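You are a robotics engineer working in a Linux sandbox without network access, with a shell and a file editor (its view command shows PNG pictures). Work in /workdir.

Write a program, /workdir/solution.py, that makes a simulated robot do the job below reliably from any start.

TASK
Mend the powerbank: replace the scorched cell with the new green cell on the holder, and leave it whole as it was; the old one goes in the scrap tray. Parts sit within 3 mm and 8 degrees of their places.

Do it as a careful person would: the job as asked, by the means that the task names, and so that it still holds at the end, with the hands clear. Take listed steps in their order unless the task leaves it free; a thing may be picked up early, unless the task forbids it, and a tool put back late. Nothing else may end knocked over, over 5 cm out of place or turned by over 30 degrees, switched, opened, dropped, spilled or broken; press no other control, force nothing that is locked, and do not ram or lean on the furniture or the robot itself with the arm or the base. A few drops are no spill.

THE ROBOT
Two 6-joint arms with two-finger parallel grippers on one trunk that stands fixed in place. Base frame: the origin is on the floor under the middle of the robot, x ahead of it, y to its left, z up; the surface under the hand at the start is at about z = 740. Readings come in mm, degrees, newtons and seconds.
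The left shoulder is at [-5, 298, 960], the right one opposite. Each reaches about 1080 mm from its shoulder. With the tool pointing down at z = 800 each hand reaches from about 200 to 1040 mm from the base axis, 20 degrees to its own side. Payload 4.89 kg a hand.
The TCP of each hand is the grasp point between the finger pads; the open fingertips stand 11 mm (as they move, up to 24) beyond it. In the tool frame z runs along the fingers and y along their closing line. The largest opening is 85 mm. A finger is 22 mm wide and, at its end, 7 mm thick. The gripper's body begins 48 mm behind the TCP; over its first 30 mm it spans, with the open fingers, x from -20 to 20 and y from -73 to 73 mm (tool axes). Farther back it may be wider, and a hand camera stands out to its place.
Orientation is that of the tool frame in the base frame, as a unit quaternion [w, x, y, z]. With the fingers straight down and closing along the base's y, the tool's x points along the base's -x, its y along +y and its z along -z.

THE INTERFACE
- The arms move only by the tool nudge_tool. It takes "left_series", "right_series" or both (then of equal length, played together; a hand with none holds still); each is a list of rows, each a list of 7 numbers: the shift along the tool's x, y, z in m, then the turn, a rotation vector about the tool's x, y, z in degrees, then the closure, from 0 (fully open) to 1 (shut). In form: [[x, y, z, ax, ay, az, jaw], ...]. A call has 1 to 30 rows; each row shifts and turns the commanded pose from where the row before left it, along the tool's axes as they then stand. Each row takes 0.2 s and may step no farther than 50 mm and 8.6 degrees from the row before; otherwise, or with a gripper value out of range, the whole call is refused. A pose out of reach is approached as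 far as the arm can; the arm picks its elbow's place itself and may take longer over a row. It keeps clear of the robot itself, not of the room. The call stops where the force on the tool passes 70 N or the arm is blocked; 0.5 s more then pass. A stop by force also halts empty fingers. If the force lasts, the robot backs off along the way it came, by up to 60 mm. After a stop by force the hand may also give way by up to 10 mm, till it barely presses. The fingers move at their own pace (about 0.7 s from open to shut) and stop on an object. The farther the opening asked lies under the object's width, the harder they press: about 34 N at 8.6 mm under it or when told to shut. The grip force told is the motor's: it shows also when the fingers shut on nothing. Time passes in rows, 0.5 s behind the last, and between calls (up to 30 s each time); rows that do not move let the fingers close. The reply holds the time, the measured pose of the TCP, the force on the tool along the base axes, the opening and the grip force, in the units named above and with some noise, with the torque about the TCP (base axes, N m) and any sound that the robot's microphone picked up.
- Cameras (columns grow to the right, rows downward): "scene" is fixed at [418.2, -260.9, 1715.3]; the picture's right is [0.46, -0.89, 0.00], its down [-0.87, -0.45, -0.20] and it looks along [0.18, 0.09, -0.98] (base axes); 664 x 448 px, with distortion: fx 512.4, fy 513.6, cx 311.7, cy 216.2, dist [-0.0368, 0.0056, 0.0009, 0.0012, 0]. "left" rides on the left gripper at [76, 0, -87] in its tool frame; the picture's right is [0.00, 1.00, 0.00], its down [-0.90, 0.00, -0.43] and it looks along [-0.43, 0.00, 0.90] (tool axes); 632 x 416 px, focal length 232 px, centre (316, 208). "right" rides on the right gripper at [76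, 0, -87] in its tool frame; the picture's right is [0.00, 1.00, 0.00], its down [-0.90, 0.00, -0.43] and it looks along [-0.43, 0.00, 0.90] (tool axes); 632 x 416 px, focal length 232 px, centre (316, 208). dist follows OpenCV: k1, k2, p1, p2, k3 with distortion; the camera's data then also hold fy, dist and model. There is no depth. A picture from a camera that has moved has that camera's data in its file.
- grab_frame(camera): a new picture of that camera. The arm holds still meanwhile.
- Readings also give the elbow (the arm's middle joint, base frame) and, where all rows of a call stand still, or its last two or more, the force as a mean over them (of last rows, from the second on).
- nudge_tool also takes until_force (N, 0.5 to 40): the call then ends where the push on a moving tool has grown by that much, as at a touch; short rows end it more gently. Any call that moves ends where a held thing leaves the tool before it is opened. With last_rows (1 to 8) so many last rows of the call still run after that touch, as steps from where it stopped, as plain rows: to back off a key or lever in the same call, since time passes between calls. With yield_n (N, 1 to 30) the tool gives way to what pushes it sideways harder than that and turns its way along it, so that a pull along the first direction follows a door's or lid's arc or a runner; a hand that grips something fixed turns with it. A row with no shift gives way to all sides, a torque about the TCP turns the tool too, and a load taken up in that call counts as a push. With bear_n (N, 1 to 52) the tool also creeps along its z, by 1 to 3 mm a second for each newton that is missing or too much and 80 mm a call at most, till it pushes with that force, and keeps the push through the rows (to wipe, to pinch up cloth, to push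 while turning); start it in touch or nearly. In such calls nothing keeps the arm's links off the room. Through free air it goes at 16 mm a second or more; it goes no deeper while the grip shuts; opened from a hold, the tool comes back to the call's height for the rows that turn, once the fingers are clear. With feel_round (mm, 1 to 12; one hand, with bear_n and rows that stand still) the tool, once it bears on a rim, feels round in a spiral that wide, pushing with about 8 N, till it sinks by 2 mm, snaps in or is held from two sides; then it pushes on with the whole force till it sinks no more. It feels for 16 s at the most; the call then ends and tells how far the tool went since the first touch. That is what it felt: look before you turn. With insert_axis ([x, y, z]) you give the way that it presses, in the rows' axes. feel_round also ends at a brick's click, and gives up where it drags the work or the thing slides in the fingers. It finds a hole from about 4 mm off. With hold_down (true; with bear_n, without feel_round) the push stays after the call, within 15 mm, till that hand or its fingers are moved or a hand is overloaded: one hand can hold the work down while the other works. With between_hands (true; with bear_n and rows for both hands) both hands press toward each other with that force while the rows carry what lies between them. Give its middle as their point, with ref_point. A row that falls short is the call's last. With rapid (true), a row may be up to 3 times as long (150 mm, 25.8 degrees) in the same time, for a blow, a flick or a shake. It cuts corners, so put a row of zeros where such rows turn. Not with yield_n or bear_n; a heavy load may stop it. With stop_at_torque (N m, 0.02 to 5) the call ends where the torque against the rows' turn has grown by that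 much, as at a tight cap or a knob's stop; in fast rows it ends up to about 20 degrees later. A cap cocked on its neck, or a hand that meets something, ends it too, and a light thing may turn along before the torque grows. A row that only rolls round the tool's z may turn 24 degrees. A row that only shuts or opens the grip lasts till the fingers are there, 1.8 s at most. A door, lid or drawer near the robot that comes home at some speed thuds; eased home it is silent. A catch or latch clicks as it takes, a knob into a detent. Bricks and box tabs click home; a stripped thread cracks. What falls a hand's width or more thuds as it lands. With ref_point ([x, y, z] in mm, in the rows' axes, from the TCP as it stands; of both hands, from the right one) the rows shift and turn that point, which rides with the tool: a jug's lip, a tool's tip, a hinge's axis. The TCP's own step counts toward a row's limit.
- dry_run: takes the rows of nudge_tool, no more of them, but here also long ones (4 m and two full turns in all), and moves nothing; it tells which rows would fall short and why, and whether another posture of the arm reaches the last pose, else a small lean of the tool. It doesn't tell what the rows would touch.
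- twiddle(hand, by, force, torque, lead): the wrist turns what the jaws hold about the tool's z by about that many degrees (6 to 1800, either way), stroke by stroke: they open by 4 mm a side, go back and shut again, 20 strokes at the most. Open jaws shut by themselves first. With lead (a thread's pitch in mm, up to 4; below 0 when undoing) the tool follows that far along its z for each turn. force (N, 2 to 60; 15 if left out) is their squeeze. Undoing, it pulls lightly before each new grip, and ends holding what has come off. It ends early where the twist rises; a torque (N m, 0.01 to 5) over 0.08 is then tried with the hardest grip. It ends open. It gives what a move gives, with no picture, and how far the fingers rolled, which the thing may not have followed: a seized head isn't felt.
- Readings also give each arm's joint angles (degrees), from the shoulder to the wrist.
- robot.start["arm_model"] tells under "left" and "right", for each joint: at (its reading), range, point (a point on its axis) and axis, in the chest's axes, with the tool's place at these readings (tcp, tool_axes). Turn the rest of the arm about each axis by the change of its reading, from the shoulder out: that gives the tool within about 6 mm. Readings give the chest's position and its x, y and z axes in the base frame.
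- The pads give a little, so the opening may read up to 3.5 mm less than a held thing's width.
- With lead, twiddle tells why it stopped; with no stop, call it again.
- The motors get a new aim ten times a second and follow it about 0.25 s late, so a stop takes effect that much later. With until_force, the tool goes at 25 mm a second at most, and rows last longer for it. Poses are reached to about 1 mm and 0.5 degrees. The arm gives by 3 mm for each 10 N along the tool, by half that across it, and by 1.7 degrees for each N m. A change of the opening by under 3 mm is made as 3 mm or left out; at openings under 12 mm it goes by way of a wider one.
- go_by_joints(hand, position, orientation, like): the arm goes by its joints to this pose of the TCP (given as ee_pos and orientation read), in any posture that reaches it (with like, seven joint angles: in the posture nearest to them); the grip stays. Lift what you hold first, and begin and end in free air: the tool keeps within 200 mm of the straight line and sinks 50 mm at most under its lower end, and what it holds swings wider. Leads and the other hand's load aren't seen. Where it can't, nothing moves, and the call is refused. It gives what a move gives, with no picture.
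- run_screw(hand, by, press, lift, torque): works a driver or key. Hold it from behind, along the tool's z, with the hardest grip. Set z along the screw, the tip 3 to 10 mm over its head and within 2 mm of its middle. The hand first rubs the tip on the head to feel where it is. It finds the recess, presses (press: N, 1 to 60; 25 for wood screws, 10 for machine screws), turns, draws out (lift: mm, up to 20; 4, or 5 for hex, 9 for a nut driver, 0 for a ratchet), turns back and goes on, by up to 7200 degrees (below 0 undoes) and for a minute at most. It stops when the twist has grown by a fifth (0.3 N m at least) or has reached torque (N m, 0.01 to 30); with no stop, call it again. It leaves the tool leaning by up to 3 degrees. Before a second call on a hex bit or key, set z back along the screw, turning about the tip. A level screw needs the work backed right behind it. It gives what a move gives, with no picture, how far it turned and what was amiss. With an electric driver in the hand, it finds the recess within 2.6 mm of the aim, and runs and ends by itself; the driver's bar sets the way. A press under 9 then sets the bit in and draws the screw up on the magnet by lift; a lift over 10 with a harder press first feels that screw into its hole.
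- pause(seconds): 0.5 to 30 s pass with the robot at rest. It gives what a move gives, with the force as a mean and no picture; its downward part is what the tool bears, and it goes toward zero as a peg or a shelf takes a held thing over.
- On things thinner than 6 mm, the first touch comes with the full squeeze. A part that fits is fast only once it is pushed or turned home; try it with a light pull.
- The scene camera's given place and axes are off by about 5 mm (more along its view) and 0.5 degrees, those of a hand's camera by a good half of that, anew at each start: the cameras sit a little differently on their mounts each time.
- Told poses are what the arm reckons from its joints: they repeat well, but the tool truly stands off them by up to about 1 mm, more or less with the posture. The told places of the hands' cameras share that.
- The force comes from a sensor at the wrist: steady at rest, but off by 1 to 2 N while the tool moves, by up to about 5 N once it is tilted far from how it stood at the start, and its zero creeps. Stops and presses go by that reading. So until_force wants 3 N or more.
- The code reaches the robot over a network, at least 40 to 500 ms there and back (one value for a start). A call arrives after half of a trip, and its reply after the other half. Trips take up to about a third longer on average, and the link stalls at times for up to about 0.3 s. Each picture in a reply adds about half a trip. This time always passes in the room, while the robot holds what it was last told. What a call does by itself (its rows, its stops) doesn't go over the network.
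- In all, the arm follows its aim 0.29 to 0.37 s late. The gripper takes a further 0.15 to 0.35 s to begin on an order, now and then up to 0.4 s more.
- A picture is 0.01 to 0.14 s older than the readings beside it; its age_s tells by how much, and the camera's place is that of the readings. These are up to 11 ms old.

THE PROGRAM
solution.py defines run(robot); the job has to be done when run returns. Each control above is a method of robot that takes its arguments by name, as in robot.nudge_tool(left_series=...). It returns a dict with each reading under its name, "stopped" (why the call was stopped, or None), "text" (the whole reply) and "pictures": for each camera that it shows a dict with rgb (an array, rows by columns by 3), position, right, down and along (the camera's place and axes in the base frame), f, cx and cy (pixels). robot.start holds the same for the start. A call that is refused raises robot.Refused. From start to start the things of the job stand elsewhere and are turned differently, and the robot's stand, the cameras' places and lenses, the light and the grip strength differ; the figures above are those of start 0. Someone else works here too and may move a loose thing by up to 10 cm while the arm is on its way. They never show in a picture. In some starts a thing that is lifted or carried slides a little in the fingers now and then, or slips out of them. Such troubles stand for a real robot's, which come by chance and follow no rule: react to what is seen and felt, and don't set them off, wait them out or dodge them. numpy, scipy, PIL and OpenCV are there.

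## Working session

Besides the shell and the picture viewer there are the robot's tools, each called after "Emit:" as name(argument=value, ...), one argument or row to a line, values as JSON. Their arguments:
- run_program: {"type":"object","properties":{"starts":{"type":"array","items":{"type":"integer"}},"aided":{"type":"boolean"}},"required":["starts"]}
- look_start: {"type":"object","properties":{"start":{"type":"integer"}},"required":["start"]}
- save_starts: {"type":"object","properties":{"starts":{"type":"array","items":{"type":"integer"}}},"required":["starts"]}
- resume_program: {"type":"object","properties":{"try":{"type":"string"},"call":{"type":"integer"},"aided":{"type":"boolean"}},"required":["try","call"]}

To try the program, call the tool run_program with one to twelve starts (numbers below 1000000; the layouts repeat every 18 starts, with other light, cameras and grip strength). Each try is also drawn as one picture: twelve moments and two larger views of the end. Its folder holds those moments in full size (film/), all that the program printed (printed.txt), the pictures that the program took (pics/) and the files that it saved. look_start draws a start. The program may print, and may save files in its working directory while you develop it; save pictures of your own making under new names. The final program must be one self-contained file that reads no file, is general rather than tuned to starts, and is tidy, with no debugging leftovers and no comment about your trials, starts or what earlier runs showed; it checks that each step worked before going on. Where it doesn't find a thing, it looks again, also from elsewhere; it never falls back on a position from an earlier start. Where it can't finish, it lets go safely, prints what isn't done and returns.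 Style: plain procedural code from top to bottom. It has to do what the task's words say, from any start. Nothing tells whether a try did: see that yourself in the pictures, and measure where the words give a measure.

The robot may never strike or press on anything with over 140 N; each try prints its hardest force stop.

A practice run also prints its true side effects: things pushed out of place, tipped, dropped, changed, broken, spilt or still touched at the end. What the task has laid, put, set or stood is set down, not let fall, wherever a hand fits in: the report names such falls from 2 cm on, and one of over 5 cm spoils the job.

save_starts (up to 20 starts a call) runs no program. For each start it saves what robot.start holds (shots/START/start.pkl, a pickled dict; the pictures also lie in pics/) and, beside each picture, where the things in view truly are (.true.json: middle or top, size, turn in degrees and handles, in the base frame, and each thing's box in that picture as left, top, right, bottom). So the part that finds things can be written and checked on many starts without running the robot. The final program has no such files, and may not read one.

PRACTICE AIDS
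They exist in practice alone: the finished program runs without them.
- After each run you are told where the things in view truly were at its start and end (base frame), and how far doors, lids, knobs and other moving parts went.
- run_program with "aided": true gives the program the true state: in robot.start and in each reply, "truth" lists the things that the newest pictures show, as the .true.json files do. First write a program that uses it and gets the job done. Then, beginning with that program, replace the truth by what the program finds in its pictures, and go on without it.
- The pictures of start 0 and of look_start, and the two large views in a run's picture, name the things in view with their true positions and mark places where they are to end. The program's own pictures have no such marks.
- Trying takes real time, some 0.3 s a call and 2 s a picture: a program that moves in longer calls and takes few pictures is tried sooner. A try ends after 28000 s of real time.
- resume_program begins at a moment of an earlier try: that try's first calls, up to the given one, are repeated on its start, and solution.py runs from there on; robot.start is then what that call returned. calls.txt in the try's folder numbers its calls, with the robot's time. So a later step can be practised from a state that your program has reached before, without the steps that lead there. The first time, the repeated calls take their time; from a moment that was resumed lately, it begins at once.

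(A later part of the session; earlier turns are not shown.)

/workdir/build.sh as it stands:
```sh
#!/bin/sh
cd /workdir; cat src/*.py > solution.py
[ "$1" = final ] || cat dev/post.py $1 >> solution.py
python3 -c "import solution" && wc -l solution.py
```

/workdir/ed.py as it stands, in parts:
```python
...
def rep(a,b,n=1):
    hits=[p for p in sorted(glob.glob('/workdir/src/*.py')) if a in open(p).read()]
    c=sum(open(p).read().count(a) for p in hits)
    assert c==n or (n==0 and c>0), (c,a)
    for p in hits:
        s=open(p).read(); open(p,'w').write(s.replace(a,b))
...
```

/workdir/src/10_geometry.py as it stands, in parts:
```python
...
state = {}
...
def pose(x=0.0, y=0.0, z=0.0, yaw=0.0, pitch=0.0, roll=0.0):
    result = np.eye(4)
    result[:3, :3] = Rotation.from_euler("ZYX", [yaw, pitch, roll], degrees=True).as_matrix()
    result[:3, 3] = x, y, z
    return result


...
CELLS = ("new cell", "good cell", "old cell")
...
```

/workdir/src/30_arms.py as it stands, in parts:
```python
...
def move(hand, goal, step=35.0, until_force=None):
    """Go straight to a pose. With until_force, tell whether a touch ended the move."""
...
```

```bash
cd /workdir && cat src/20_vision.py
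```

```text
# ---------------------------------------------------------------- pictures

MAT_TINT = np.array([0.64, 1.0, 1.18])


def hue_saturation_value(rgb):
    return cv2.split(cv2.cvtColor(rgb.astype(np.float32), cv2.COLOR_RGB2HSV))


def closed(mask, size):
    disc = cv2.getStructuringElement(cv2.MORPH_ELLIPSE, (size, size))
    return cv2.morphologyEx(mask.astype(np.uint8), cv2.MORPH_CLOSE, disc) > 0


def opened(mask, size):
    return ~closed(~mask, size)


def hull_mask(size, places):
    hull = cv2.convexHull(np.round(places).astype(np.int32))
    return cv2.fillConvexPoly(np.zeros(size, np.uint8), hull, 1) > 0


def colour_masks(rgb):
    """Where each colour shows, once the camera's cast is taken out by the tint of the mat."""
    smooth = cv2.GaussianBlur(rgb, (0, 0), 0.7) + 1.0
    hue, saturation, value = hue_saturation_value(smooth)
    matlike = (hue > 175) & (hue < 211) & (saturation > 0.25) & (saturation < 0.68) & (value > 30)
    level = 90.0
    if matlike.sum() > 2000:
        tint = np.median(smooth[matlike] / smooth[matlike][:, 1:2], axis=0)
        hue, saturation, value = hue_saturation_value(smooth * MAT_TINT / tint)
        level = np.median(value[matlike])
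    hue = (hue + 40) % 360 - 40

    def band(low, high, least_saturation, least_value):
        return (hue > low) & (hue <= high) & (saturation > least_saturation) & (value > least_value)

    mat = band(182, 209, 0.34, 12)
    blue = band(210, 240, 0.5, 12) | band(211, 232, 0.33, 1.1 * level)
    orange = band(12, 42, 0.68, 25) | band(12, 42, 0.35, 1.5 * level)
    whiteness = value * (1 - saturation)
    around = cv2.morphologyEx(whiteness, cv2.MORPH_CLOSE, np.ones((55, 55), np.uint8))
    framed = (whiteness < 0.72 * around) & (around > 0.9 * level)
    green = closed(band(115, 175, 0.3, 14), 5)
    brown = closed(opened(band(12, 55, 0.22, 8) & ~band(12, 42, 0.74, 50), 3), 7)
    white = (saturation < 0.25) & (value > 0.8 * level) & ~framed
    return {MAT: mat, BLUE: blue, GREEN: green, BROWN: brown, WHITE: white, ORANGE: closed(orange, 3),
            RED: closed(band(-25, 11, 0.42, 16), 3),
            BLACK: closed(opened(framed & ~mat & ~blue, 2), 15) & framed,
            METAL: saturation < 0.3, SLEEVE: green | brown, INSIDE: ~mat & ~white}


def make_view(picture):
    """A picture with its camera as a pose (x right, y down, z along) and its colour masks."""
    axes = np.column_stack([picture["right"], picture["down"], picture["along"]])
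    camera = pose(*picture["position"])
    camera[:3, :3] = Rotation.from_matrix(axes).as_matrix()
    rgb = np.asarray(picture["rgb"], np.float32)
    return {"rgb": rgb, "masks": colour_masks(rgb), "told": camera, "camera": camera,
            "focal": picture["f"], "centre": np.array([picture["cx"], picture["cy"]]) - 0.5}


def pixels(view, points):
    """Where points given in the camera's frame show in its picture."""
    return points[..., :2] / np.maximum(points[..., 2:], 1.0) * view["focal"] + view["centre"]


def project(view, points):
    return pixels(view, apply(inverse(view["camera"]), points))


def point_under(view, pixel, height):
    """The point at a height over the table that shows at a pixel."""
    camera = view["camera"]
    ray = camera[:3, :3] @ np.append((pixel - view["centre"]) / view["focal"], 1.0)
    return camera[:3, 3] + ray * (TABLE + height - camera[2, 3]) / min(ray[2], -1e-3)


def sample(image, places):
    places = np.clip(places, -1e4, 1e4).astype(np.float32)
    return cv2.remap(image.astype(np.float32), places[..., 0], places[..., 1], cv2.INTER_LINEAR)


def facing(model, relative):
    eye = inverse(relative)[:3, 3]
    return ((eye - model["corners"][model["starts"][:-1]]) * model["normals"]).sum(1) > 0


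def draw(view, model, relative):
    """The colours that a shape would show at a pose relative to the camera."""
    canvas = np.zeros(view["rgb"].shape[:2], np.uint8)
    corners = np.clip(pixels(view, apply(relative, model["corners"])), -2e3, 2e3)
    corners = np.round(corners * 16).astype(np.int32)
    for k in np.flatnonzero(model["colours"] * facing(model, relative)):
        cv2.fillConvexPoly(canvas, corners[model["starts"][k]:model["starts"][k + 1]],
                           int(model["colours"][k]), shift=4)
    return canvas


def outline(view, model, relative):
    """The points where a shape's colours end, with their pixels, outward normals and colours."""
    shown = model["colours"] * facing(model, relative)
    colours = shown[model["inner"]]
    keep = (colours > 0) & (colours != shown[model["outer"]])
    points, colours = model["points"][keep], colours[keep]
    places = pixels(view, apply(relative, points))
    along = pixels(view, apply(relative, points + 0.1 * model["tangents"][keep])) - places
    normals = along[:, ::-1] * [-1, 1] / (np.linalg.norm(along, axis=1, keepdims=True) + 1e-9)
    canvas = draw(view, model, relative)
    limit = np.array(canvas.shape[::-1]) - 1
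    inside, outside = (np.clip(np.round(places + step * normals), 0, limit).astype(int) for step in (-2, 2))
    keep = ((canvas[inside[:, 1], inside[:, 0]] == colours) & (canvas[outside[:, 1], outside[:, 0]] != colours)
            & (places > 4).all(1) & (places < limit - 4).all(1))
    return points[keep], places[keep], normals[keep], colours[keep]


def match_edges(view, model, relative, reach):
    """For each outline point, the nearest end of its colour across the outline, if there is one."""
    points, places, normals, colours = outline(view, model, relative)
    if not len(points):
        return points, places, normals
    steps = np.arange(-reach - 3, reach + 3.1, 0.5)
    lines = places[:, None] + steps[:, None] * normals[:, None]
    profile = np.zeros(lines.shape[:2])
    for colour in np.unique(colours):
        profile[colours == colour] = sample(view["masks"][colour], lines[colours == colour])
    fall = ndimage.correlate1d(profile, np.r_[np.ones(5), 0, -np.ones(5)] / 5, axis=1)[:, 6:-6]
    best = np.argmax(fall - 0.2 * np.abs(steps[6:-6]) / max(reach, 6), axis=1)
    found = fall[np.arange(len(best)), best] > 0.6
    offset = steps[6:-6][best]
    for _ in range(2):
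        across = offset[:, None] + np.arange(-2.5, 2.6, 0.5)
        shades = sample(view["rgb"], places[:, None] + across[..., None] * normals[:, None])
        beyond = shades[:, -2:].mean(1, keepdims=True)
        contrast = shades[:, :2].mean(1, keepdims=True) - beyond
        strength = (contrast ** 2).sum(2)
        share = np.clip(((shades - beyond) * contrast).sum(2) / (strength + 1e-6), 0, 1)
        offset = offset + np.where(strength[:, 0] > 200, 0.5 * share.sum(1) - 2.75, 0)
    return points[found], (places + offset[:, None] * normals)[found], normals[found]


def adjust(views, model, relatives, spread, reaches):
    """The unknowns that lay a shape's outline on the pictures' edges.

    relatives(unknowns) gives the shape's pose relative to each view's camera; spread tells
    how far from zero each unknown is likely to be.
    """
    spread = np.asarray(spread, float)
    scaled = np.zeros(len(spread))

    def misses(values, matches):
        return np.concatenate([((pixels(view, apply(relative, points)) - edges) * normals).sum(1)
                               for view, relative, (points, edges, normals)
                               in zip(views, relatives(values * spread), matches)])

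    for reach in reaches:
        matches = [match_edges(view, model, relative, reach)
                   for view, relative in zip(views, relatives(scaled * spread))]
        miss = misses(scaled, matches)
        slope = np.column_stack([(misses(scaled + 1e-3 * unit, matches) - miss) / 1e-3
                                 for unit in np.eye(len(spread))])
        step = np.zeros(len(spread))
        for _ in range(6):
            weighted = slope.T * 0.5 / (1 + ((miss + slope @ step) / (0.25 * reach)) ** 2)
            step = -np.linalg.solve(weighted @ slope + np.eye(len(spread)), weighted @ miss + scaled)
        scaled += step
    return scaled * spread


def refine(views, name, guess, spread, reaches=(10, 6, 4, 3, 2)):
    """A thing's pose near a guess; spread is for x, y, z, yaw, pitch and roll in level axes."""
    level = pose(*guess[:3, 3], yaw_of(guess))
    lying = inverse(level) @ guess
    seen = [inverse(view["camera"]) @ level for view in views]
    change = adjust(views, SHAPES[name], lambda v: [s @ pose(*v) @ lying for s in seen], spread, reaches)
    place = level @ pose(*change) @ lying
    if name in CELLS:
        return pose(*place[:3, 3], yaw_of(place), -np.degrees(np.arcsin(place[2, 0])))
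    return place


def likeness(view, name, place):
    """From 0 to 1, how well a picture agrees with a thing lying at a pose."""
    canvas = draw(view, SHAPES[name], inverse(view["camera"]) @ place)
    x, y, width, height = cv2.boundingRect(canvas)
    if width * height < 30:
        return 0.0
    window = np.s_[max(y - 6, 0):y + height + 6, max(x - 6, 0):x + width + 6]
    canvas = canvas[window]
    colours, areas = np.unique(canvas[canvas > 0], return_counts=True)
    filled = [view["masks"][colour][window][canvas == colour].mean() for colour in colours]
    gap = cv2.distanceTransform((canvas == 0).astype(np.uint8), cv2.DIST_L2, 3)
    fringe = view["masks"][MAIN_COLOUR[name]][window][(gap > 1.5) & (gap < 5)]
    overflow = fringe.mean() if fringe.size and MAIN_COLOUR[name] != BLACK else 0.0
    return np.average(filled, weights=np.sqrt(areas)) - overflow


def mean_likeness(views, name, place):
    return np.mean([likeness(view, name, place) for view in views])


def candidates(view, name, lifts):
    """Rough poses of a thing, a few for each patch of its colour that lies on or near the mat."""
    model, colour = SHAPES[name], MAIN_COLOUR[name]
    own = model["points"][model["colours"][model["inner"]] == colour]
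    extent = np.sort(np.ptp(own, axis=0))
    own_middle = [(own[:, 0].min() + own[:, 0].max()) / 2, 0, own[:, 2].mean()]
    mask = opened(view["masks"][colour], 3).astype(np.uint8)
    _, _, sizes, centres = cv2.connectedComponentsWithStats(mask)
    found = []
    for area, centre in zip(sizes[1:, cv2.CC_STAT_AREA], centres[1:]):
        point = point_under(view, centre, 15)
        scale = apply(inverse(view["camera"]), point)[2] / view["focal"]
        on_leaflet = point[0] > state["mat"][1][0] + 35
        if on_leaflet or off_mat(point) > 130 or not 0.12 < area * scale ** 2 / (extent[1] * extent[2]) < 4:
            continue
        for rest in RESTS[name]:
            guesses = []
            for lift in lifts:
                for yaw in range(-180, 180, 15):
                    turned = pose(z=lift, yaw=yaw) @ rest
                    middle = apply(turned, own_middle)
                    guesses.append(pose(*(point_under(view, centre, middle[2]) - middle)) @ turned)
            found.append(guesses)
    return found


def search(views, name, others=()):
    """The likeliest pose of a thing in some pictures, and its likeness. It is none of the others."""
    fits = [((0,), [10, 10, 1, 15, 0.3, 0.3], 0.0)]
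    if len(views) > 1 and name in SEATED:
        fits.append(((3, 12, 21, 30), [10, 10, 8, 15, 15, 15], 0.05))
    last_seen = [[state["places"][name]]] if name in state["places"] and name not in SEATED else []
    best, best_score = None, -1.0
    for lifts, spread, doubt in fits:
        for guesses in candidates(views[0], name, lifts) + last_seen if views else []:
            for place in sorted(guesses, key=lambda guess: mean_likeness(views, name, guess))[-3:]:
                place = refine(views, name, place, spread, reaches=(14, 14, 10, 10, 6, 4, 3, 2))
                score = mean_likeness(views, name, place) - doubt - 0.002 * off_mat(place[:3, 3])
                if score > best_score and all(distance(place, other) > 10 for other in others):
                    best, best_score = place, score
    return best, best_score
```

```bash
cd /workdir && cat src/40_look.py
```

```text
# ---------------------------------------------------------------- looking

FLAT = [8, 8, 0.01, 10, 0.01, 0.01]
MOUNT = [3, 3, 6, 0.4, 0.4, 0.4]
SURE = {"bank": 0.7, "open bank": 0.55, "lid": 0.7, "clamp": 0.6, "tray": 0.6,
        "new cell": 0.55, "good cell": 0.55, "old cell": 0.45}


def look(hand):
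    view = make_view(state["robot"].grab_frame(camera=hand)["pictures"][hand])
    view["camera"] = view["told"] @ state["mount"][hand]
    return view


def mat_in(views):
    """The corners of as much of the mat as some pictures show, or None."""
    seen = opened(np.any([on_grid(view, view["masks"][MAT]) for view in views], axis=0), 3)
    patches, count = ndimage.label(opened(closed(seen, 5), 9))
    areas = ndimage.sum(patches > 0, patches, range(1, count + 1)) * GRID_STEP ** 2
    if not count or areas.max() < 15000:
        return None
    return np.percentile(GRID[patches == np.argmax(areas) + 1], [0.3, 99.7], axis=0)


def survey_pose(side=0.0):
    low, high = state["mat"]
    return pose(low[0] + 165, (low[1] + high[1]) / 2 + side, TABLE + 310, 180) @ DOWN


def survey():
    """Take a picture of the whole mat."""
    travel(survey_pose())
    state["survey"] = look("right")


def find_mat():
    state["mat"] = mat_in([make_view(state["robot"].start["pictures"][hand]) for hand in ("left", "right")])
    park_left()
    for y in (-250, -450, -50):
        if state["mat"] is None:
            move("right", pose(560, y, TABLE + 340, 180) @ DOWN)
            state["mat"] = mat_in([look("right")])
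    for _ in range(3):
        before = state["mat"]
        if before is None:
            raise Trouble("the mat is nowhere to be seen")
        survey()
        state["mat"] = mat_in([state["survey"]])
        if state["mat"] is not None and np.abs(state["mat"] - before).max() < 40:
            return
    raise Trouble("the mat cannot be made out")


def close_views(point):
    """Two pictures of a place from close by."""
    headings = [180, 225, 135, 270, 90]
    if state["holding"] and np.linalg.norm(point - state["bank"][:3, 3]) < 100:
        headings.insert(0, yaw_of(state["bank"]))
    pairs = [[pose(point[0], point[1] + left, TABLE + 105, heading) @ pose(back, side) @ DOWN for side in (-35, 35)]
             for heading in headings for left in (0, 30, 60, -40, 90, 130) for back in (-15, 15, 45)]
    pairs = [pair for pair in pairs
             if all(usable("right", goal) and -50 < apply(inverse(goal), point)[0] < 50 for goal in pair)]
    if not pairs:
        return []
    views = []
    for goal in max(pairs, key=lambda pair: all(hands_apart(goal, 85) for goal in pair)):
        rise("right", 75)
        state["jaw"]["right"] = 0.0
        travel(goal)
        views.append(look("right"))
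    return views


def remember(name, place):
    """Note where a thing is. The lid and the clamp look the same both ways round: keep their way."""
    before = state["places"].get(name)
    if name in ("lid", "clamp") and before is not None and before[:3, 1] @ place[:3, 1] < 0:
        place = place @ pose(yaw=180)
    state["places"][name] = place
    return place


def locate(name):
    """Find a thing: where it was last seen, or else anywhere on the table."""
    others = [place for other, place in state["places"].items() if other != name and other in CELLS]
    others = others if name in CELLS else []
    rough = state["places"].get(name)
    if rough is None:
        rough = search([state["survey"]], name, others)[0]
    for side in (0, -110, 110, None):
        for _ in range(2 if rough is not None else 0):
            place, score = search(close_views(rough[:3, 3]), name, others)
            if score < 0.3:
                break
            if score > SURE[name] and np.linalg.norm((place - rough)[:2, 3]) < 45:
                return remember(name, place)
            rough = place
        if side is not None:
            travel(survey_pose(side))
            rough = search([look("right")], name, others)[0]
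    raise Trouble(f"the {name} is nowhere to be seen")


def still_there(name, place):
    """Check with a new picture that a thing has not been moved since it was found."""
    view = look("right")
    now = refine([view], name, place, FLAT, reaches=(6, 4, 3, 2))
    if distance(now, place) > 2.5 or likeness(view, name, now) < SURE[name] - 0.2:
        raise Trouble(f"the {name} is no longer where it was")


def calibrate():
    """Find how the right camera truly sits on its hand, from the bank seen from several sides."""
    bank = on_table(locate("bank"))
    x, y, _ = bank[:3, 3]
    inward = 130 if y < state["mat"][:, 1].mean() else -130
    views = []
    for heading, height, side in ((110, 60, 0), (180, 55, 0), (250, 60, 0), (180, 270, inward)):
        goals = [pose(x - back, y + side, TABLE + height, heading) @ DOWN for back in range(0, 120, 15)]
        travel(max(goals, key=lambda goal: usable("right", goal)))
        views.append(look("right"))
    seen = [inverse(view["told"]) @ bank for view in views]
    found = adjust(views, SHAPES["bank"],
                   lambda v: [inverse(pose(*v[:6])) @ s @ pose(v[6], v[7], 0, v[8]) for s in seen],
                   MOUNT + [8, 8, 5], (16, 10, 6, 4, 3, 2, 2))
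    bank = bank @ pose(found[6], found[7], 0, found[8])
    for view in views:
        view["camera"] = view["told"] @ pose(*found[:6])
        if likeness(view, "bank", bank) < SURE["bank"] or distance(refine([view], "bank", bank, FLAT), bank) > 1.2:
            raise Trouble("the pictures of the bank do not agree")
    state["mount"]["right"] = pose(*found[:6])
    state["bank"] = state["places"]["bank"] = bank


def in_hand():
    """Measure, with the cameras of both hands, how the load sits in the right hand's fingers."""
    load = state["load"]
    name, held = load["name"], tool("right") @ load["pose"]
    views = [look("right"), look("left")]
    guesses = [held @ pose(x, 0, z, pitch=pitch) for x in (0, -8, 8) for z in (0, -6) for pitch in (0, -15, 15)]
    places = [refine(views, name, guess, [6, 1, 6, 1.5, 10, 1.5], reaches=(12, 8, 5, 3, 2, 2)) for guess in guesses]
    scores = np.array([mean_likeness(views, name, place) for place in places])
    place = places[0 if scores[0] > scores.max() - 0.04 else np.argmax(scores)]
    load["pose"] = inverse(tool("right")) @ place
    if name in CELLS:
        load["pose"] = load["pose"] @ pose(roll=turn_between(place, held)[0])
    return load["pose"]
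```

```bash
cd /workdir && cat src/50_steps.py
```

```text
# ---------------------------------------------------------------- picking up and setting down

CARRY = 40.0

# For each thing: its width in the grip, the opening to come with, and the TCP's place in its frame.
GRIPS = {"bank": (60, 76, pose(5, 0, 21.5)), "open bank": (60, 76, pose(-47, 0, 26)),
         "lid": (60, 74, pose(z=11)), "clamp": (52, 64, pose(z=17)),
         **{name: (18, 27, pose(z=19)) for name in CELLS}}


def lowest(name, place):
    return apply(place, SHAPES[name]["corners"])[:, 2].min() - TABLE


def usual_grip(name, place):
    return place @ GRIPS[name][2] @ DOWN


def over_ground(grip, width, ground):
    """A grip raised as far as it takes for the fingertips to clear what the thing lies on."""
    tips = apply(grip, [(x, y, fingertip(width)) for x in (-11, 11) for y in (-width / 2 - 9, width / 2 + 9)])
    return pose(z=max(TABLE + ground + 1.5 - tips[:, 2].min(), 0)) @ grip


def clamp_grips(place):
    """Grips on the clamp's bar however it lies, those nearest to the usual one first."""
    bar = place @ pose(z=9)
    for pitch in (0, 20, -20, 45, -45, 65, -65, 90, -90, 135, -135, 160, -160):
        for yaw, width in ((0, 52), (180, 52), (90, 16), (270, 16)):
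            grip = over_ground(bar @ pose(yaw=yaw, pitch=pitch) @ pose(z=8) @ DOWN, width, lowest("clamp", place))
            x, _, z = apply(inverse(grip), bar[:3, 3])
            if lean_of(grip @ DOWN) < 52 and abs(grip[2, 1]) < 0.35 and abs(x) < 9 and z < fingertip(width) - 0.5:
                yield grip, width, width + 12


def leaning_grips(name, place):
    """The usual grip from either side, then the same with the hand leaning more and more."""
    width, opening, _ = GRIPS[name]
    leans = [(0, 0), (10, 0), (-10, 0), (20, 0), (-20, 0), (32, 0), (-32, 0)]
    if name in CELLS:
        leans += [(pitch, roll) for roll in (9, -9, 17, -17) for pitch in (0, 12, -12)]
    for pitch, roll in leans:
        for yaw in (0, 180):
            grip = usual_grip(name, place @ pose(yaw=yaw, pitch=pitch, roll=roll))
            yield over_ground(grip, width, lowest(name, place)), width, opening


def choose_grip(name, place):
    """The best grip that the right arm can take: the tool's pose, the width held and the opening."""
    grips = clamp_grips(place) if name == "clamp" else leaning_grips(name, place)
    grips = [grip for grip in grips if usable("right", grip[0], grip[2])]
    if name == "clamp" and lean_of(place) > 10:
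        room = free_room(name, place)
        grips.sort(key=lambda grip: margin(room, np.vstack([hand_balls(grip[0], grip[2]),
                                                            thing_balls(name, place)]))[0] < 0)
    if not grips:
        raise Trouble(f"there is no way to grip the {name}")
    return grips[0]


def grasp(name, place, width):
    """Shut the right hand on a thing and check that it is held."""
    set_opening("right", 0)
    if not width - 4 < opening_of("right") < width + 2.5:
        raise Trouble(f"the fingers did not close on the {name}")
    held = inverse(tool("right")) @ place
    held[1, 3] = 0
    if name in CELLS:
        held = held @ pose(roll=np.degrees(np.arctan2(held[2, 1], -held[2, 2])))
    state["load"] = {"name": name, "width": width, "pose": held, "from": place}


def lift(clearance=CARRY):
    """Draw the load straight up, gently at first, till it clears what lies on the table."""
    name = state["load"]["name"]
    needed = clearance - lowest(name, tool("right") @ state["load"]["pose"])
    goal = pose(z=max(needed, 0)) @ tool("right")
    if needed > 12 and move("right", pose(z=10) @ tool("right"), step=1.5, until_force=35):
        raise Trouble(f"the {name} does not come free")
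    move("right", goal, step=8)


def pick_up(name, place, clearance=CARRY):
    """Grip a thing that lies loose, and lift it."""
    grip, width, opening = choose_grip(name, place)
    before = grip @ pose(z=-24)
    rise("right", 75)
    state["jaw"]["right"] = 0.0
    travel(at_height(before, max(height_of(before), 75)))
    still_there(name, place)
    set_opening("right", opening)
    move("right", before, step=12)
    if move("right", grip, step=4, until_force=5) and distance(tool("right"), grip) > 2:
        raise Trouble(f"the fingers met something on the way to the {name}")
    grasp(name, place, width)
    lift(clearance)


def carry_over(place, clearance=CARRY):
    """Carry the load to just above a pose."""
    name = state["load"]["name"]
    travel(pose(z=clearance - lowest(name, place)) @ place @ inverse(state["load"]["pose"]))


def release(opening):
    state["load"] = None
    set_opening("right", opening)
    move("right", tool("right") @ pose(z=-24), step=6)


def set_down(place):
    """Lower the load, which hangs over a pose, till it touches there, and let go of it."""
    load = state["load"]
    goal = place @ inverse(load["pose"])
    touched = height_of(tool("right")) > height_of(goal) + 10 and move("right", pose(z=7) @ goal, step=5, until_force=4)
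    if not touched and not move("right", pose(z=-10) @ goal, step=1, until_force=3):
        raise Trouble(f"the {load['name']} did not touch down")
    if height_of(tool("right")) > height_of(goal) + 12:
        raise Trouble(f"something is in the way under the {load['name']}")
    release(load["width"] + 12)


def choose_spot(name):
    """A free place on the mat for the load, from which it can be taken up again in the usual grip."""
    load = state["load"]
    room = free_room(name, load["from"])
    points = mat_points(45)
    away = np.linalg.norm(points - state["bank"][:2, 3], axis=1)
    rests = [RESTS[name][0]] + [pose(z=8, pitch=pitch) for pitch in (90, -90) if name == "clamp"]
    left = state["bank"] @ HOLD
    for rest in rests:
        options = []
        for turn in range(-180, 180, 30):
            place = pose(0, 0, TABLE, yaw_of(state["bank"]) + turn) @ rest
            grips = [(place @ inverse(load["pose"]), load["width"] + 12)]
            if rest is rests[0]:
                grips.append((usual_grip(name, place), GRIPS[name][1]))
            if lean_of(grips[0][0] @ DOWN) > 52:
                continue
            gaps = margin(room, np.vstack([thing_balls(name, place)] + [hand_balls(*grip) for grip in grips]), points)
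            merits = np.minimum(gaps, 28) - 0.04 * away - 0.04 * abs(turn)
            options += [(merit, point, place, grips) for merit, point in zip(merits[gaps > 3], points[gaps > 3])]
        for _, point, place, grips in sorted(options, key=lambda option: -option[0]):
            there = pose(*point)
            if all(usable("right", there @ grip, opening) and hands_apart(there @ grip, 85, left)
                   for grip, opening in grips):
                return there @ place
    raise Trouble(f"there is no free place for the {name}")


def set_aside():
    spot = choose_spot(state["load"]["name"])
    carry_over(spot)
    set_down(spot)


# ---------------------------------------------------------------- holding the bank

HOLD = pose(-57, 0, 23) @ DOWN @ pose(pitch=55)
WATCH = pose(17, 0, 85) @ DOWN


def bank_name():
    return "bank" if state["lid on"] else "open bank"


def park_left():
    rise("left", 110)
    move("left", pose(470, 230, TABLE + 250, -100) @ DOWN @ pose(pitch=55), step=40)


def let_go_of_bank():
    """Open the left hand and take it out of the way."""
    state["holding"] = False
    if height_of(tool("left")) < 200:
        set_opening("left", 78)
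        move("left", tool("left") @ pose(z=-35), step=10)
        park_left()


def holdable(bank):
    """Whether both arms can work on the bank where it lies."""
    return (-150 < yaw_of(bank) < -30 and wrist("left", bank @ HOLD)[1] > 0
            and all(usable("left", bank @ HOLD @ pose(z=back), 78) for back in (0, -35))
            and all(usable("right", bank @ pose(25, y, z) @ DOWN, 74) for y in (-15, 15) for z in (30, 90)))


def bank_balls(bank):
    """Balls that fill the bank and the hands that work on it."""
    return np.vstack([thing_balls("bank", bank), hand_balls(bank @ HOLD, 78),
                      hand_balls(bank @ pose(11, 0, 22) @ DOWN, 76)])


def shift_bank(bank, goal):
    """Move the bank with the right hand, lifting it no higher than its way calls for."""
    name = bank_name()
    room = free_room("bank", bank)
    width, opening, _ = GRIPS[name]
    grips = [usual_grip(name, np.eye(4)) @ pose(yaw=yaw) for yaw in (0, 180)]
    grips = [grip for grip in grips if all(usable("right", end @ grip, opening) for end in (bank, goal))]
    if not grips:
        raise Trouble("the bank cannot be reached")
    way = min((path("right", bank @ grip, goal @ grip, 10) for grip in grips), key=len)
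    held = inverse(way[0]) @ bank
    swept = np.vstack([np.vstack([thing_balls("bank", stop @ held), hand_balls(stop, width)]) for stop in way])
    clearance = 5 if margin(room, swept)[0] > 2 else CARRY
    travel(at_height(way[0], 80))
    still_there(name, bank)
    set_opening("right", opening)
    if move("right", way[0], step=5, until_force=5) and distance(tool("right"), way[0]) > 2:
        raise Trouble("the fingers met something on the way to the bank")
    grasp(name, bank, width)
    lift(clearance)
    move("right", pose(z=clearance) @ way[-1], step=15)
    set_down(goal)


def make_room(bank):
    """Where the hands cannot work on the bank as it lies, move it as little as that takes."""
    room = free_room("bank", bank)
    if holdable(bank) and margin(room, bank_balls(bank))[0] > 0:
        return bank
    points = np.vstack([bank[:2, 3], mat_points(40)])
    away = np.linalg.norm(points - bank[:2, 3], axis=1)
    options = []
    for yaw in [yaw_of(bank)] + list(range(-140, -35, 5)):
        gaps = margin(room, bank_balls(pose(0, 0, TABLE, yaw)), points)
        costs = away + abs(wrap(yaw - yaw_of(bank))) - 2 * np.minimum(gaps, 15)
        options += [(cost, *point, yaw) for cost, point in zip(costs[gaps > 4], points[gaps > 4])]
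    for _, x, y, yaw in sorted(options):
        goal = pose(x, y, TABLE, yaw)
        if all(holdable(pose(5) @ goal @ pose(yaw=turn)) for turn in (-3, 3)):
            state.setdefault("home", bank)
            shift_bank(bank, goal)
            return on_table(locate(bank_name()))
    raise Trouble("there is no room to work on the bank")


def hold_bank():
    """Grip the display block with the left hand, then measure the bank and the left camera's seat."""
    if state["holding"]:
        return
    name = bank_name()
    let_go_of_bank()
    state["places"][name] = state["bank"]
    bank = on_table(locate(name))
    survey()
    bank = state["bank"] = make_room(bank)
    if not holdable(bank):
        raise Trouble("the bank does not lie where it was put")
    travel(bank @ WATCH)
    grip = bank @ HOLD
    state["jaw"]["left"] = 1 - 78 / 85
    move("left", at_height(grip @ pose(z=-35), 110), step=40)
    move("left", grip @ pose(z=-35), step=20)
    still_there(name, bank)
    if move("left", grip, step=5, until_force=6) and distance(tool("left"), grip) > 3:
        raise Trouble("the left hand met something on the way to the bank")
    set_opening("left", 0)
    if abs(opening_of("left") - 59) > 3.5:
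        raise Trouble("the left hand did not close on the bank")
    views = [look("right")]
    move("right", bank @ pose(5, 0, 55) @ DOWN)
    views.append(look("right"))
    bank = refine(views, name, bank, FLAT)
    left = look("left")
    seen = inverse(left["told"]) @ bank
    mount = pose(*adjust([left], SHAPES[name], lambda v: [inverse(pose(*v)) @ seen], MOUNT, (20, 12, 6, 4, 3, 2)))
    left["camera"] = left["told"] @ mount
    if min(likeness(view, name, bank) for view in views + [left]) < SURE[name]:
        raise Trouble("the bank does not lie in the left hand as it should")
    state["mount"]["left"] = mount
    state["bank"], state["holding"] = bank, True


# ---------------------------------------------------------------- the steps of the job

def seat_of(name):
    heights = {"lid": 18.0, "clamp": 15.0}
    side = {"old cell": 1, "new cell": 1, "good cell": -1}.get(name, 0) * state["side"]
    return state["bank"] @ pose(17, 14 * side, heights.get(name, 11.5))


def bank_views():
    """Pictures of the held bank from both hands."""
    hold_bank()
    rise("right", 75)
    state["jaw"]["right"] = 0.0
    travel(state["bank"] @ WATCH)
    return [look("right"), look("left")]


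def sits(views, name):
    """Whether the pictures show a part in its seat."""
    seat = seat_of(name)
    place = refine(views, name, seat, [3, 3, 3, 4, 4, 4], reaches=(6, 4, 3, 2))
    x, y, z = (inverse(seat) @ place)[:3, 3]
    good = (max(abs(x), abs(y)) < 2.5 and abs(z) < (2 if name in CELLS else 1)
            and np.linalg.norm(turn_between(seat, place)) < 4
            and mean_likeness(views, name, place) > SURE[name] - 0.1)
    if good:
        state["places"][name] = seat
    return good


def over_bank(name, place):
    x, y, _ = apply(inverse(state["bank"]) @ place, SHAPES[name]["points"]).T
    return ((np.abs(x) < 70) & (np.abs(y) < 46)).any()


def beside_other_cell(seat):
    """A cell's seat, shifted and rolled outward so that the inner finger passes the other cell."""
    side = np.sign((inverse(state["bank"]) @ seat)[1, 3])
    return seat @ pose(y=0.7 * side, roll=-5 * side)


def pull_out(name):
    """Grip a part in its seat and draw it out."""
    width, opening, _ = GRIPS[name]
    seat, short = seat_of(name), 2.0
    if name in CELLS:
        seat, short, opening = beside_other_cell(seat), 4.2, 21
    grip = usual_grip(name, seat)
    set_opening("right", opening)
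    move("right", grip @ pose(z=-24), step=12)
    move("right", grip, step=2, until_force=4)
    if height_of(tool("right")) > height_of(grip) + short:
        raise Trouble(f"the fingers met something on the way to the {name}")
    grasp(name, seat, width)
    lift()


def take_off(name):
    """Take the lid or the clamp off the bank and stand it on the mat."""
    if sits(bank_views(), name):
        state["lid on"] = False
        pull_out(name)
    else:
        place = locate(name)
        if not over_bank(name, place):
            return
        pick_up(name, place)
    set_aside()


def find_scorched_side():
    views = bank_views()
    scores = {}
    for side in (-1, 1):
        state["side"] = side
        scores[side] = sum(likeness(view, name, seat_of(name)) for view in views for name in ("old cell", "good cell"))
    state["side"] = max(scores, key=scores.get)
    if abs(scores[1] - scores[-1]) < 0.6:
        raise Trouble("it is not clear which cell is the scorched one")
    for name in ("old cell", "good cell"):
        state["places"][name] = seat_of(name)


def in_tray(tray, place):
    x, y, z = (inverse(tray) @ place)[:3, 3]
    return max(abs(x), abs(y)) < 50 and z < 19


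def tray_below(tray):
    """Whether the tray still lies at its pose, judged by what the hand and its load leave in view."""
    view = look("right")
    drawn = draw(view, SHAPES["tray"], inverse(view["camera"]) @ tray) > 0
    red, mat = view["masks"][RED], view["masks"][MAT]
    patches, _ = ndimage.label(red)
    beyond = np.isin(patches, patches[drawn & red]) & ~drawn
    return (drawn & mat).sum() + beyond.sum() < 0.2 * (drawn & red).sum()


def scrap_old_cell():
    """Lay the scorched cell in the middle of the scrap tray."""
    name = "old cell"
    tray = on_table(locate("tray"))
    if distance(state["places"][name], seat_of(name)) < 45 and sits(bank_views(), name):
        pull_out(name)
    else:
        place = locate(name)
        if in_tray(tray, place):
            return
        pick_up(name, place)
    held = inverse(state["load"]["pose"])
    spots = [(abs(roll) + left, pose(y=left, z=12) @ tray @ pose(yaw=yaw, roll=roll))
             for left in (0, 7, 14) for roll in (0, 6, -6, 12, -12, 18, -18) for yaw in range(0, 360, 45)]
    spots = [(cost + 30 * (not hands_apart(spot @ held, 30)) - spot[:3, 0] @ state["places"][name][:3, 0], spot)
             for cost, spot in spots if usable("right", spot @ held, 30)]
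    if not spots:
        raise Trouble("the tray cannot be reached")
    spot = min(spots, key=lambda option: option[0])[1]
    carry_over(spot)
    if not tray_below(tray):
        raise Trouble("the tray is no longer where it was")
    set_down(spot)
    if not in_tray(tray, locate(name)):
        raise Trouble("the scorched cell is not in the tray")


def fetch(name):
    """Take up a part in the grip that suits its seat, setting it down to grip anew where need be."""
    for _ in range(5):
        place = locate(name)
        suits = np.linalg.norm(turn_between(choose_grip(name, place)[0], usual_grip(name, place))) < 5
        if not suits:
            survey()
        pick_up(name, place)
        if suits:
            return
        set_aside()
    raise Trouble(f"the {name} cannot be gripped the right way round")


def press_home():
    """Push the load down firmly and ease off again; tell whether it snapped in."""
    snapped = False
    rest = state["reply"]["right_ft_force"][2]
    for _ in range(4):
        missing = (21 if snapped else 30) - (state["reply"]["right_ft_force"][2] - rest)
        if missing < 3:
            break
        nudge("right", [(0, 0, min(missing, 21) * 0.33 / 8000, 0, 0, 0)] * 8 + [np.zeros(6)] * 2)
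        snapped |= any(sound in state["reply"]["text"] for sound in ("snap", "click"))
    pushed = state["reply"]["right_ft_force"][2] - rest
    nudge("right", [(0, 0, -pushed * 0.3 / 4000, 0, 0, 0)] * 4)
    return snapped


def put_in(name):
    """Bring a part to its seat, and press it home if it is a push fit."""
    hold_bank()
    fetch(name)
    if not state["holding"]:
        set_aside()
        hold_bank()
        fetch(name)
    seat = seat_of(name)
    aim = beside_other_cell(seat) if name in CELLS else seat
    carry_over(aim)
    hover, lead_in = {"lid": (27, 4.0), "clamp": (12, 5.5)}.get(name, (22, 5.0))
    for x, y in ((0, 0), (0.8, 0), (-0.8, 0), (0, 0.8), (0, -0.8)):
        for _ in range(2):
            goal = aim @ pose(x, y) @ inverse(in_hand())
            if lean_of(goal @ DOWN) > 14:
                raise Trouble(f"the {name} has turned in the fingers")
            move("right", pose(z=hover) @ goal, step=8)
        move("right", pose(z=-3) @ goal, step=1.5, until_force=4)
        if height_of(tool("right")) - height_of(goal) < lead_in:
            break
        move("right", pose(z=hover) @ goal, step=6)
    else:
        raise Trouble(f"the {name} does not go into its seat")
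    snapped = name in CELLS or press_home()
    release(21 if name in CELLS else GRIPS[name][1])
    if not sits(bank_views(), name) or not snapped:
        raise Trouble(f"the {name} is not home in its seat")
    state["lid on"] = name == "lid"


def check_good_cell():
    if not sits(bank_views(), "good cell"):
        put_in("good cell")


def put_bank_back():
    """Let go of the bank and, if it was moved to make room, return it to where it lay."""
    let_go_of_bank()
    state["places"]["bank"] = state["bank"]
    bank = state["bank"] = on_table(locate("bank"))
    if "home" in state:
        survey()
        if margin(free_room("bank", bank), thing_balls("bank", state["home"]))[0] > 0:
            shift_bank(bank, state["home"])
            state["bank"] = on_table(locate("bank"))
            if distance(state["bank"], state["home"]) > 10:
                raise Trouble("the bank is not back in its place")


def empty_hand():
    """Set down whatever the right hand holds, and raise it."""
    load = state["load"]
    if load and load["name"] in SEATED:
        lift()
        set_aside()
    elif load:
        move("right", pose(z=-CARRY - 5) @ tool("right"), step=2, until_force=4)
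        release(load["width"] + 12)
    elif height_of(tool("right")) < 60 and state["jaw"]["right"] == 1 and opening_of("right") > 2:
        release(opening_of("right") + 4)
    rise("right", 80, step=10)


def let_go_safely():
    """Leave nothing in the hands, and both hands clear of the table."""
    try:
        empty_hand()
    except Trouble:
        if state["load"]:
            move("right", at_height(tool("right"), 20), step=2, until_force=4)
            release(state["load"]["width"] + 8)
    let_go_of_bank()
    rise("right", 150)


def persist(step, *arguments):
    """Do a step; when it goes wrong, free the right hand and begin the step again."""
    for tries_left in range(6, -1, -1):
        try:
            if tries_left < 6:
                empty_hand()
                if "survey" in state:
                    survey()
            step(*arguments)
            return
        except Trouble as trouble:
            if not tries_left:
                raise
            print(f"Trying again: {trouble}.")


def run(robot):
    chest = np.array(robot.start["chest position"])
    hands = ("left", "right")
    state.clear()
    state.update({"robot": robot, "reply": robot.start, "load": None, "holding": False, "lid on": True,
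                  "side": 0, "places": {}, "aims": {}, "jaw": dict.fromkeys(hands, 0.0),
                  "mount": dict.fromkeys(hands, np.eye(4)),
                  "shoulder": {hand: chest + robot.start["arm_model"][hand]["point"][0] for hand in hands}})
    steps = [("find the mat", find_mat),
             ("find the powerbank", calibrate),
             ("take off the lid", take_off, "lid"),
             ("take out the clamp", take_off, "clamp"),
             ("find the scorched cell", find_scorched_side),
             ("lay the scorched cell in the scrap tray", scrap_old_cell),
             ("put in the new cell", put_in, "new cell"),
             ("check the other cell", check_good_cell),
             ("press the clamp home", put_in, "clamp"),
             ("press the lid home", put_in, "lid"),
             ("leave the powerbank where it lay", put_bank_back)]
    try:
        while steps:
            persist(*steps[0][1:])
            steps.pop(0)
        print("The powerbank is mended.")
    except Trouble as trouble:
        print(f"Stopped: {trouble}. Not done: {'; '.join(step[0] for step in steps)}.")
    try:
        let_go_safely()
    except Trouble as trouble:
        print(f"The hands could not be taken clear: {trouble}.")
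```

```bash
cd /workdir && cat ed.py dev/post.py lg.sh sm.py && python3 - <<'E'
from ed import *
rep('''    hover, lead_in = {"lid": (27, 4.0), "clamp": (12, 5.5)}.get(name, (22, 5.0))
''','''    start, lead_in = WAYS_IN.get(name, WAYS_IN["cell"])
    hover = pose(*state["bank"][:3, :3] @ start)
''')
rep('''            move("right", pose(z=hover) @ goal, step=8)''','''            move("right", hover @ goal, step=8)''')
rep('''        move("right", pose(z=hover) @ goal, step=6)''','''        move("right", hover @ goal, step=6)''')
rep('''def seat_of(name):''','''# For each part: where its way in begins, from its seat, and how far over the seat it may first touch.
WAYS_IN = {"lid": ((2, 0, 27), 4.0), "clamp": ((0, 0, 12), 5.5), **dict.fromkeys(CELLS, ((0, 0, 22), 5.0))}


def seat_of(name):''')
rep('''WAYS_IN.get(name, WAYS_IN["cell"])''','WAYS_IN[name]')
E
./build.sh
```

```text
import glob
def rep(a,b,n=1):
    hits=[p for p in sorted(glob.glob('/workdir/src/*.py')) if a in open(p).read()]
    c=sum(open(p).read().count(a) for p in hits)
    assert c==n or (n==0 and c>0), (c,a)
    for p in hits:
        s=open(p).read(); open(p,'w').write(s.replace(a,b))
def fn(name,text):
    import re
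    for p in sorted(glob.glob('/workdir/src/*.py')):
        s=open(p).read(); m=re.search(r'^def %s\(.*?(?=^\S|\Z)'%name,s,re.S|re.M)
        if m:
            body=m[0]; tail=body[len(body.rstrip('\n')):]
            new=text.strip('\n')+tail if text.strip() else ''
            open(p,'w').write(s[:m.start()]+new+s[m.end():]); return
    assert 0,name


# ======== DEV LOGGING ========
import builtins as _b, time as _time, pickle as _pk, traceback as _tb, os as _os
_N={'calls':0,'truth':[],'depth':0}
def _log(*a):
    with open('log.txt','a') as f: _b.print(' '*_N['depth']+' '.join(str(x) for x in a),file=f)
def print(*a):
    _log('PRINT',*a); _b.print('[%d]'%_N['calls'],str(a[0]).replace('Trying again: ','')[:70])
def _six(T): return '('+' '.join('%.1f'%v for v in np.r_[T[:3,3],Rotation.from_matrix(T[:3,:3]).as_euler('ZYX',degrees=True)])+')'
def _f(x):
    if isinstance(x,np.ndarray): return _six(x) if x.shape==(4,4) else str(np.round(x,1).tolist()) if x.size<12 else 'arr'
    if isinstance(x,dict): return 'v%s'%x.get('n','')
    if isinstance(x,(list,tuple)): return '['+','.join(_f(v) for v in x)+']'
    if isinstance(x,float): return '%.2f'%x
    return getattr(x,'__name__',str(x))
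class _Robot:
    def __init__(s,r): s.r=r; s.start=r.start; s.Refused=r.Refused
    def __getattr__(s,n):
        def g(**k):
            r=getattr(s.r,n)(**k); _N['calls']+=1
            if n=='grab_frame':
                _N['truth']=[t for t in r.get('truth') or [] if 'centre' in t and ('cell' in t['name'] or t['name'] in('powerbank','powerbank lid','scrap tray'))]
                _log('#%d pic'%_N['calls'],k['camera'],*['%s%s %d %d;'%(t['name'].replace('powerbank','pb').replace(' ','')[:7],[int(v) for v in t['centre']],t['yaw'],t['tilt']) for t in _N['truth']])
            else:
                h='left' if 'left_series' in k else 'right'
                w,x,y,z=r[h+'_orientation']; T=pose(*r[h+'_ee_pos']); T[:3,:3]=Rotation.from_quat([x,y,z,w]).as_matrix()
                _log('#%d'%_N['calls'],r['t'],h[0],_six(T@DOWN),'F',r[h+'_ft_force'],'w',r[h+'_gripper_width'],r[h+'_gripper_force'],*[l.replace('the force on the tool changed by as much as was asked; the commanded pose now lies on the row\'s line, as far along as the tool got','TOUCH')[:260] for l in r['text'].split('\n') if not l.startswith(('left_','right_','chest','t:')) and 'joints allow' not in l])
            return r
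        return g
_os_dump=[]
def _wrap(n,enter):
    f=globals()[n]
    def g(*a,**k):
        if enter: _log('>',n,*[_f(x) for x in a])
        _N['depth']+=1; t=_time.process_time()
        try: r=f(*a,**k)
        finally: _N['depth']-=1
        if n=='look': r['n']=_N['calls']
        elif r is not None or not enter: _log('=',n,*([] if enter else [_f(x) for x in a if not isinstance(x,np.ndarray)]),'->',_f(r),'%.1fs'%(_time.process_time()-t) if _time.process_time()-t>1 else '')
        if n in('calibrate','hold_bank','find_mat'): _log('  state',*[k+_f(state[k]) for k in('mat','bank') if k in state],*[h+_f(m) for h,m in state['mount'].items()])
        return r
    g.__name__=n; globals()[n]=g
for _n in 'persist find_mat calibrate locate hold_bank make_room shift_bank pick_up pull_out set_aside set_down fetch press_home let_go_of_bank empty_hand in_hand sits still_there tray_below'.split(): _wrap(_n,True)
for _n in 'look search choose_spot choose_grip'.split(): _wrap(_n,False)
_refine=refine
def refine(views,name,guess,*a,**k):
    import sys
    r=_refine(views,name,guess,*a,**k)
    if sys._getframe(1).f_code.co_name not in('search','<listcomp>') and sys._getframe(1).f_code.co_name!='in_hand': _log('~ refine',name,_f(views),'d',_six(inverse(guess)@r),'like',*['%.2f'%likeness(v,name,r) for v in views])
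    return r
_run=run
def run(robot):
    try: _run(_Robot(robot))
    except Exception: _log(_tb.format_exc()); raise
    finally: _pk.dump({k:v for k,v in state.items() if k not in('robot','reply','survey')},open('state.pkl','wb'))

_ml=mean_likeness
def mean_likeness(v,n,p):
    import sys
    r=_ml(v,n,p); f=sys._getframe(1)
    if 'in_hand' in (f.f_code.co_name,f.f_back.f_code.co_name):
        _os_dump.append(r)
        if len(_os_dump)==18: _log('~ held',n,'like %.2f max %.2f'%(_os_dump[0],max(_os_dump))); _os_dump.clear()
    return r
#!/bin/sh
# lg.sh run start [from] [to] [truthname]
f=/workdir/runs/$(printf %03d $1)_start$2/log.txt
awk -v a=${3:-0} -v b=${4:-99999} '{ if (match($0,/^ *#[0-9]+/)) { s=substr($0,RSTART,RLENGTH); gsub(/[ #]/,"",s); n=s+0 } if (n>=a && n<=b) print }' $f | python3 -c "
import sys,re
k='$5'
for l in sys.stdin:
    l=l.strip()
    m=re.match(r'(#\d+ pic \w+)(.*)',l)
    if m:
        if not k: continue
        l=m[1]+''.join(x for x in m[2].split(';') if re.search(k,x))
    if l.startswith(('state','> hold_bank','= locate','> in_hand','> sits','> still','= choose_grip')): continue
    l=re.sub(r'\] \[\(.*?\)\] ->','] ->',l); l=re.sub(r'cell \[\(.*?\)\] ->','cell ->',l); l=re.sub(r'stopped in row \d+ \(\w+ hand\): ','',l).replace('-0.0','0').replace('.0 ',' ').replace(', ',' ')
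    print(re.sub(r'^(#\d+) [\d.]+',r'\1',l)[:200])
"
import sys,re,glob,numpy as np
for d in sorted([d for a in sys.argv[1:] for d in glob.glob('/workdir/runs/%03d_start*'%int(a))],key=lambda d:(d.split('_')[0],int(d.split('start')[1]))):
    L=open(d+'/log.txt').read().split('\n'); o=[]; like={}; ctx=''; st=0
    for i,l in enumerate(L):
        m=re.match(r' *> (sits|still_there)',l)
        if m and i+1<len(L):
            for k in L[i+1:i+4]:
                r=re.search(r'~ refine (.*?) \[.*d \((.*)\) like (.*)',k)
                if r:
                    like.setdefault(m[1][:2]+':'+r[1][:4].strip(),[]).append(np.mean([float(x) for x in r[3].split()]))
                    if m[1]!='sits': st=max(st,np.hypot(*map(float,r[2].split()[:2])))
                    break
        m=re.search(r'= search \[v\d+,v\d+\] (.*?) \[.*,([-\d.]+)\]',l)
        if m: like.setdefault('lo:'+m[1][:4].strip(),[]).append(float(m[2]))
        m=re.search(r'~ held (.*?) like ([-\d.]+)',l)
        if m: like.setdefault('he:'+m[1][:4].strip(),[]).append(float(m[2])); ctx=m[1][:3]
        m=re.search(r'#\d+ \S+ r \(\S+ \S+ (\S+) .*F \[(.*?)\].*(TOUCH|snap)',l)
        if m and ctx: o.append(ctx+'@%.1f'%(float(m[1])-740) if m[3]=='TOUCH' else 'F%.0f'%np.hypot(*eval(m[2])[:2]))
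        if '> sits' in l or 'PRINT' in l: ctx=''
        if 'leant' in l or 'thud' in l or 'blocked' in l: o.append('!!'+l.split()[0])
    low=sorted((min(v),k) for k,v in like.items())[:4]
    print(d.split('/')[-1].replace('_start','/'),'OK' if any('is mended' in l for l in L) else 'FAIL','re%d'%sum('Trying again' in l for l in L),*o,'|',*['%s %.2f'%(k,v) for v,k in low],'| mv %.1f'%st)
1418 solution.py
```

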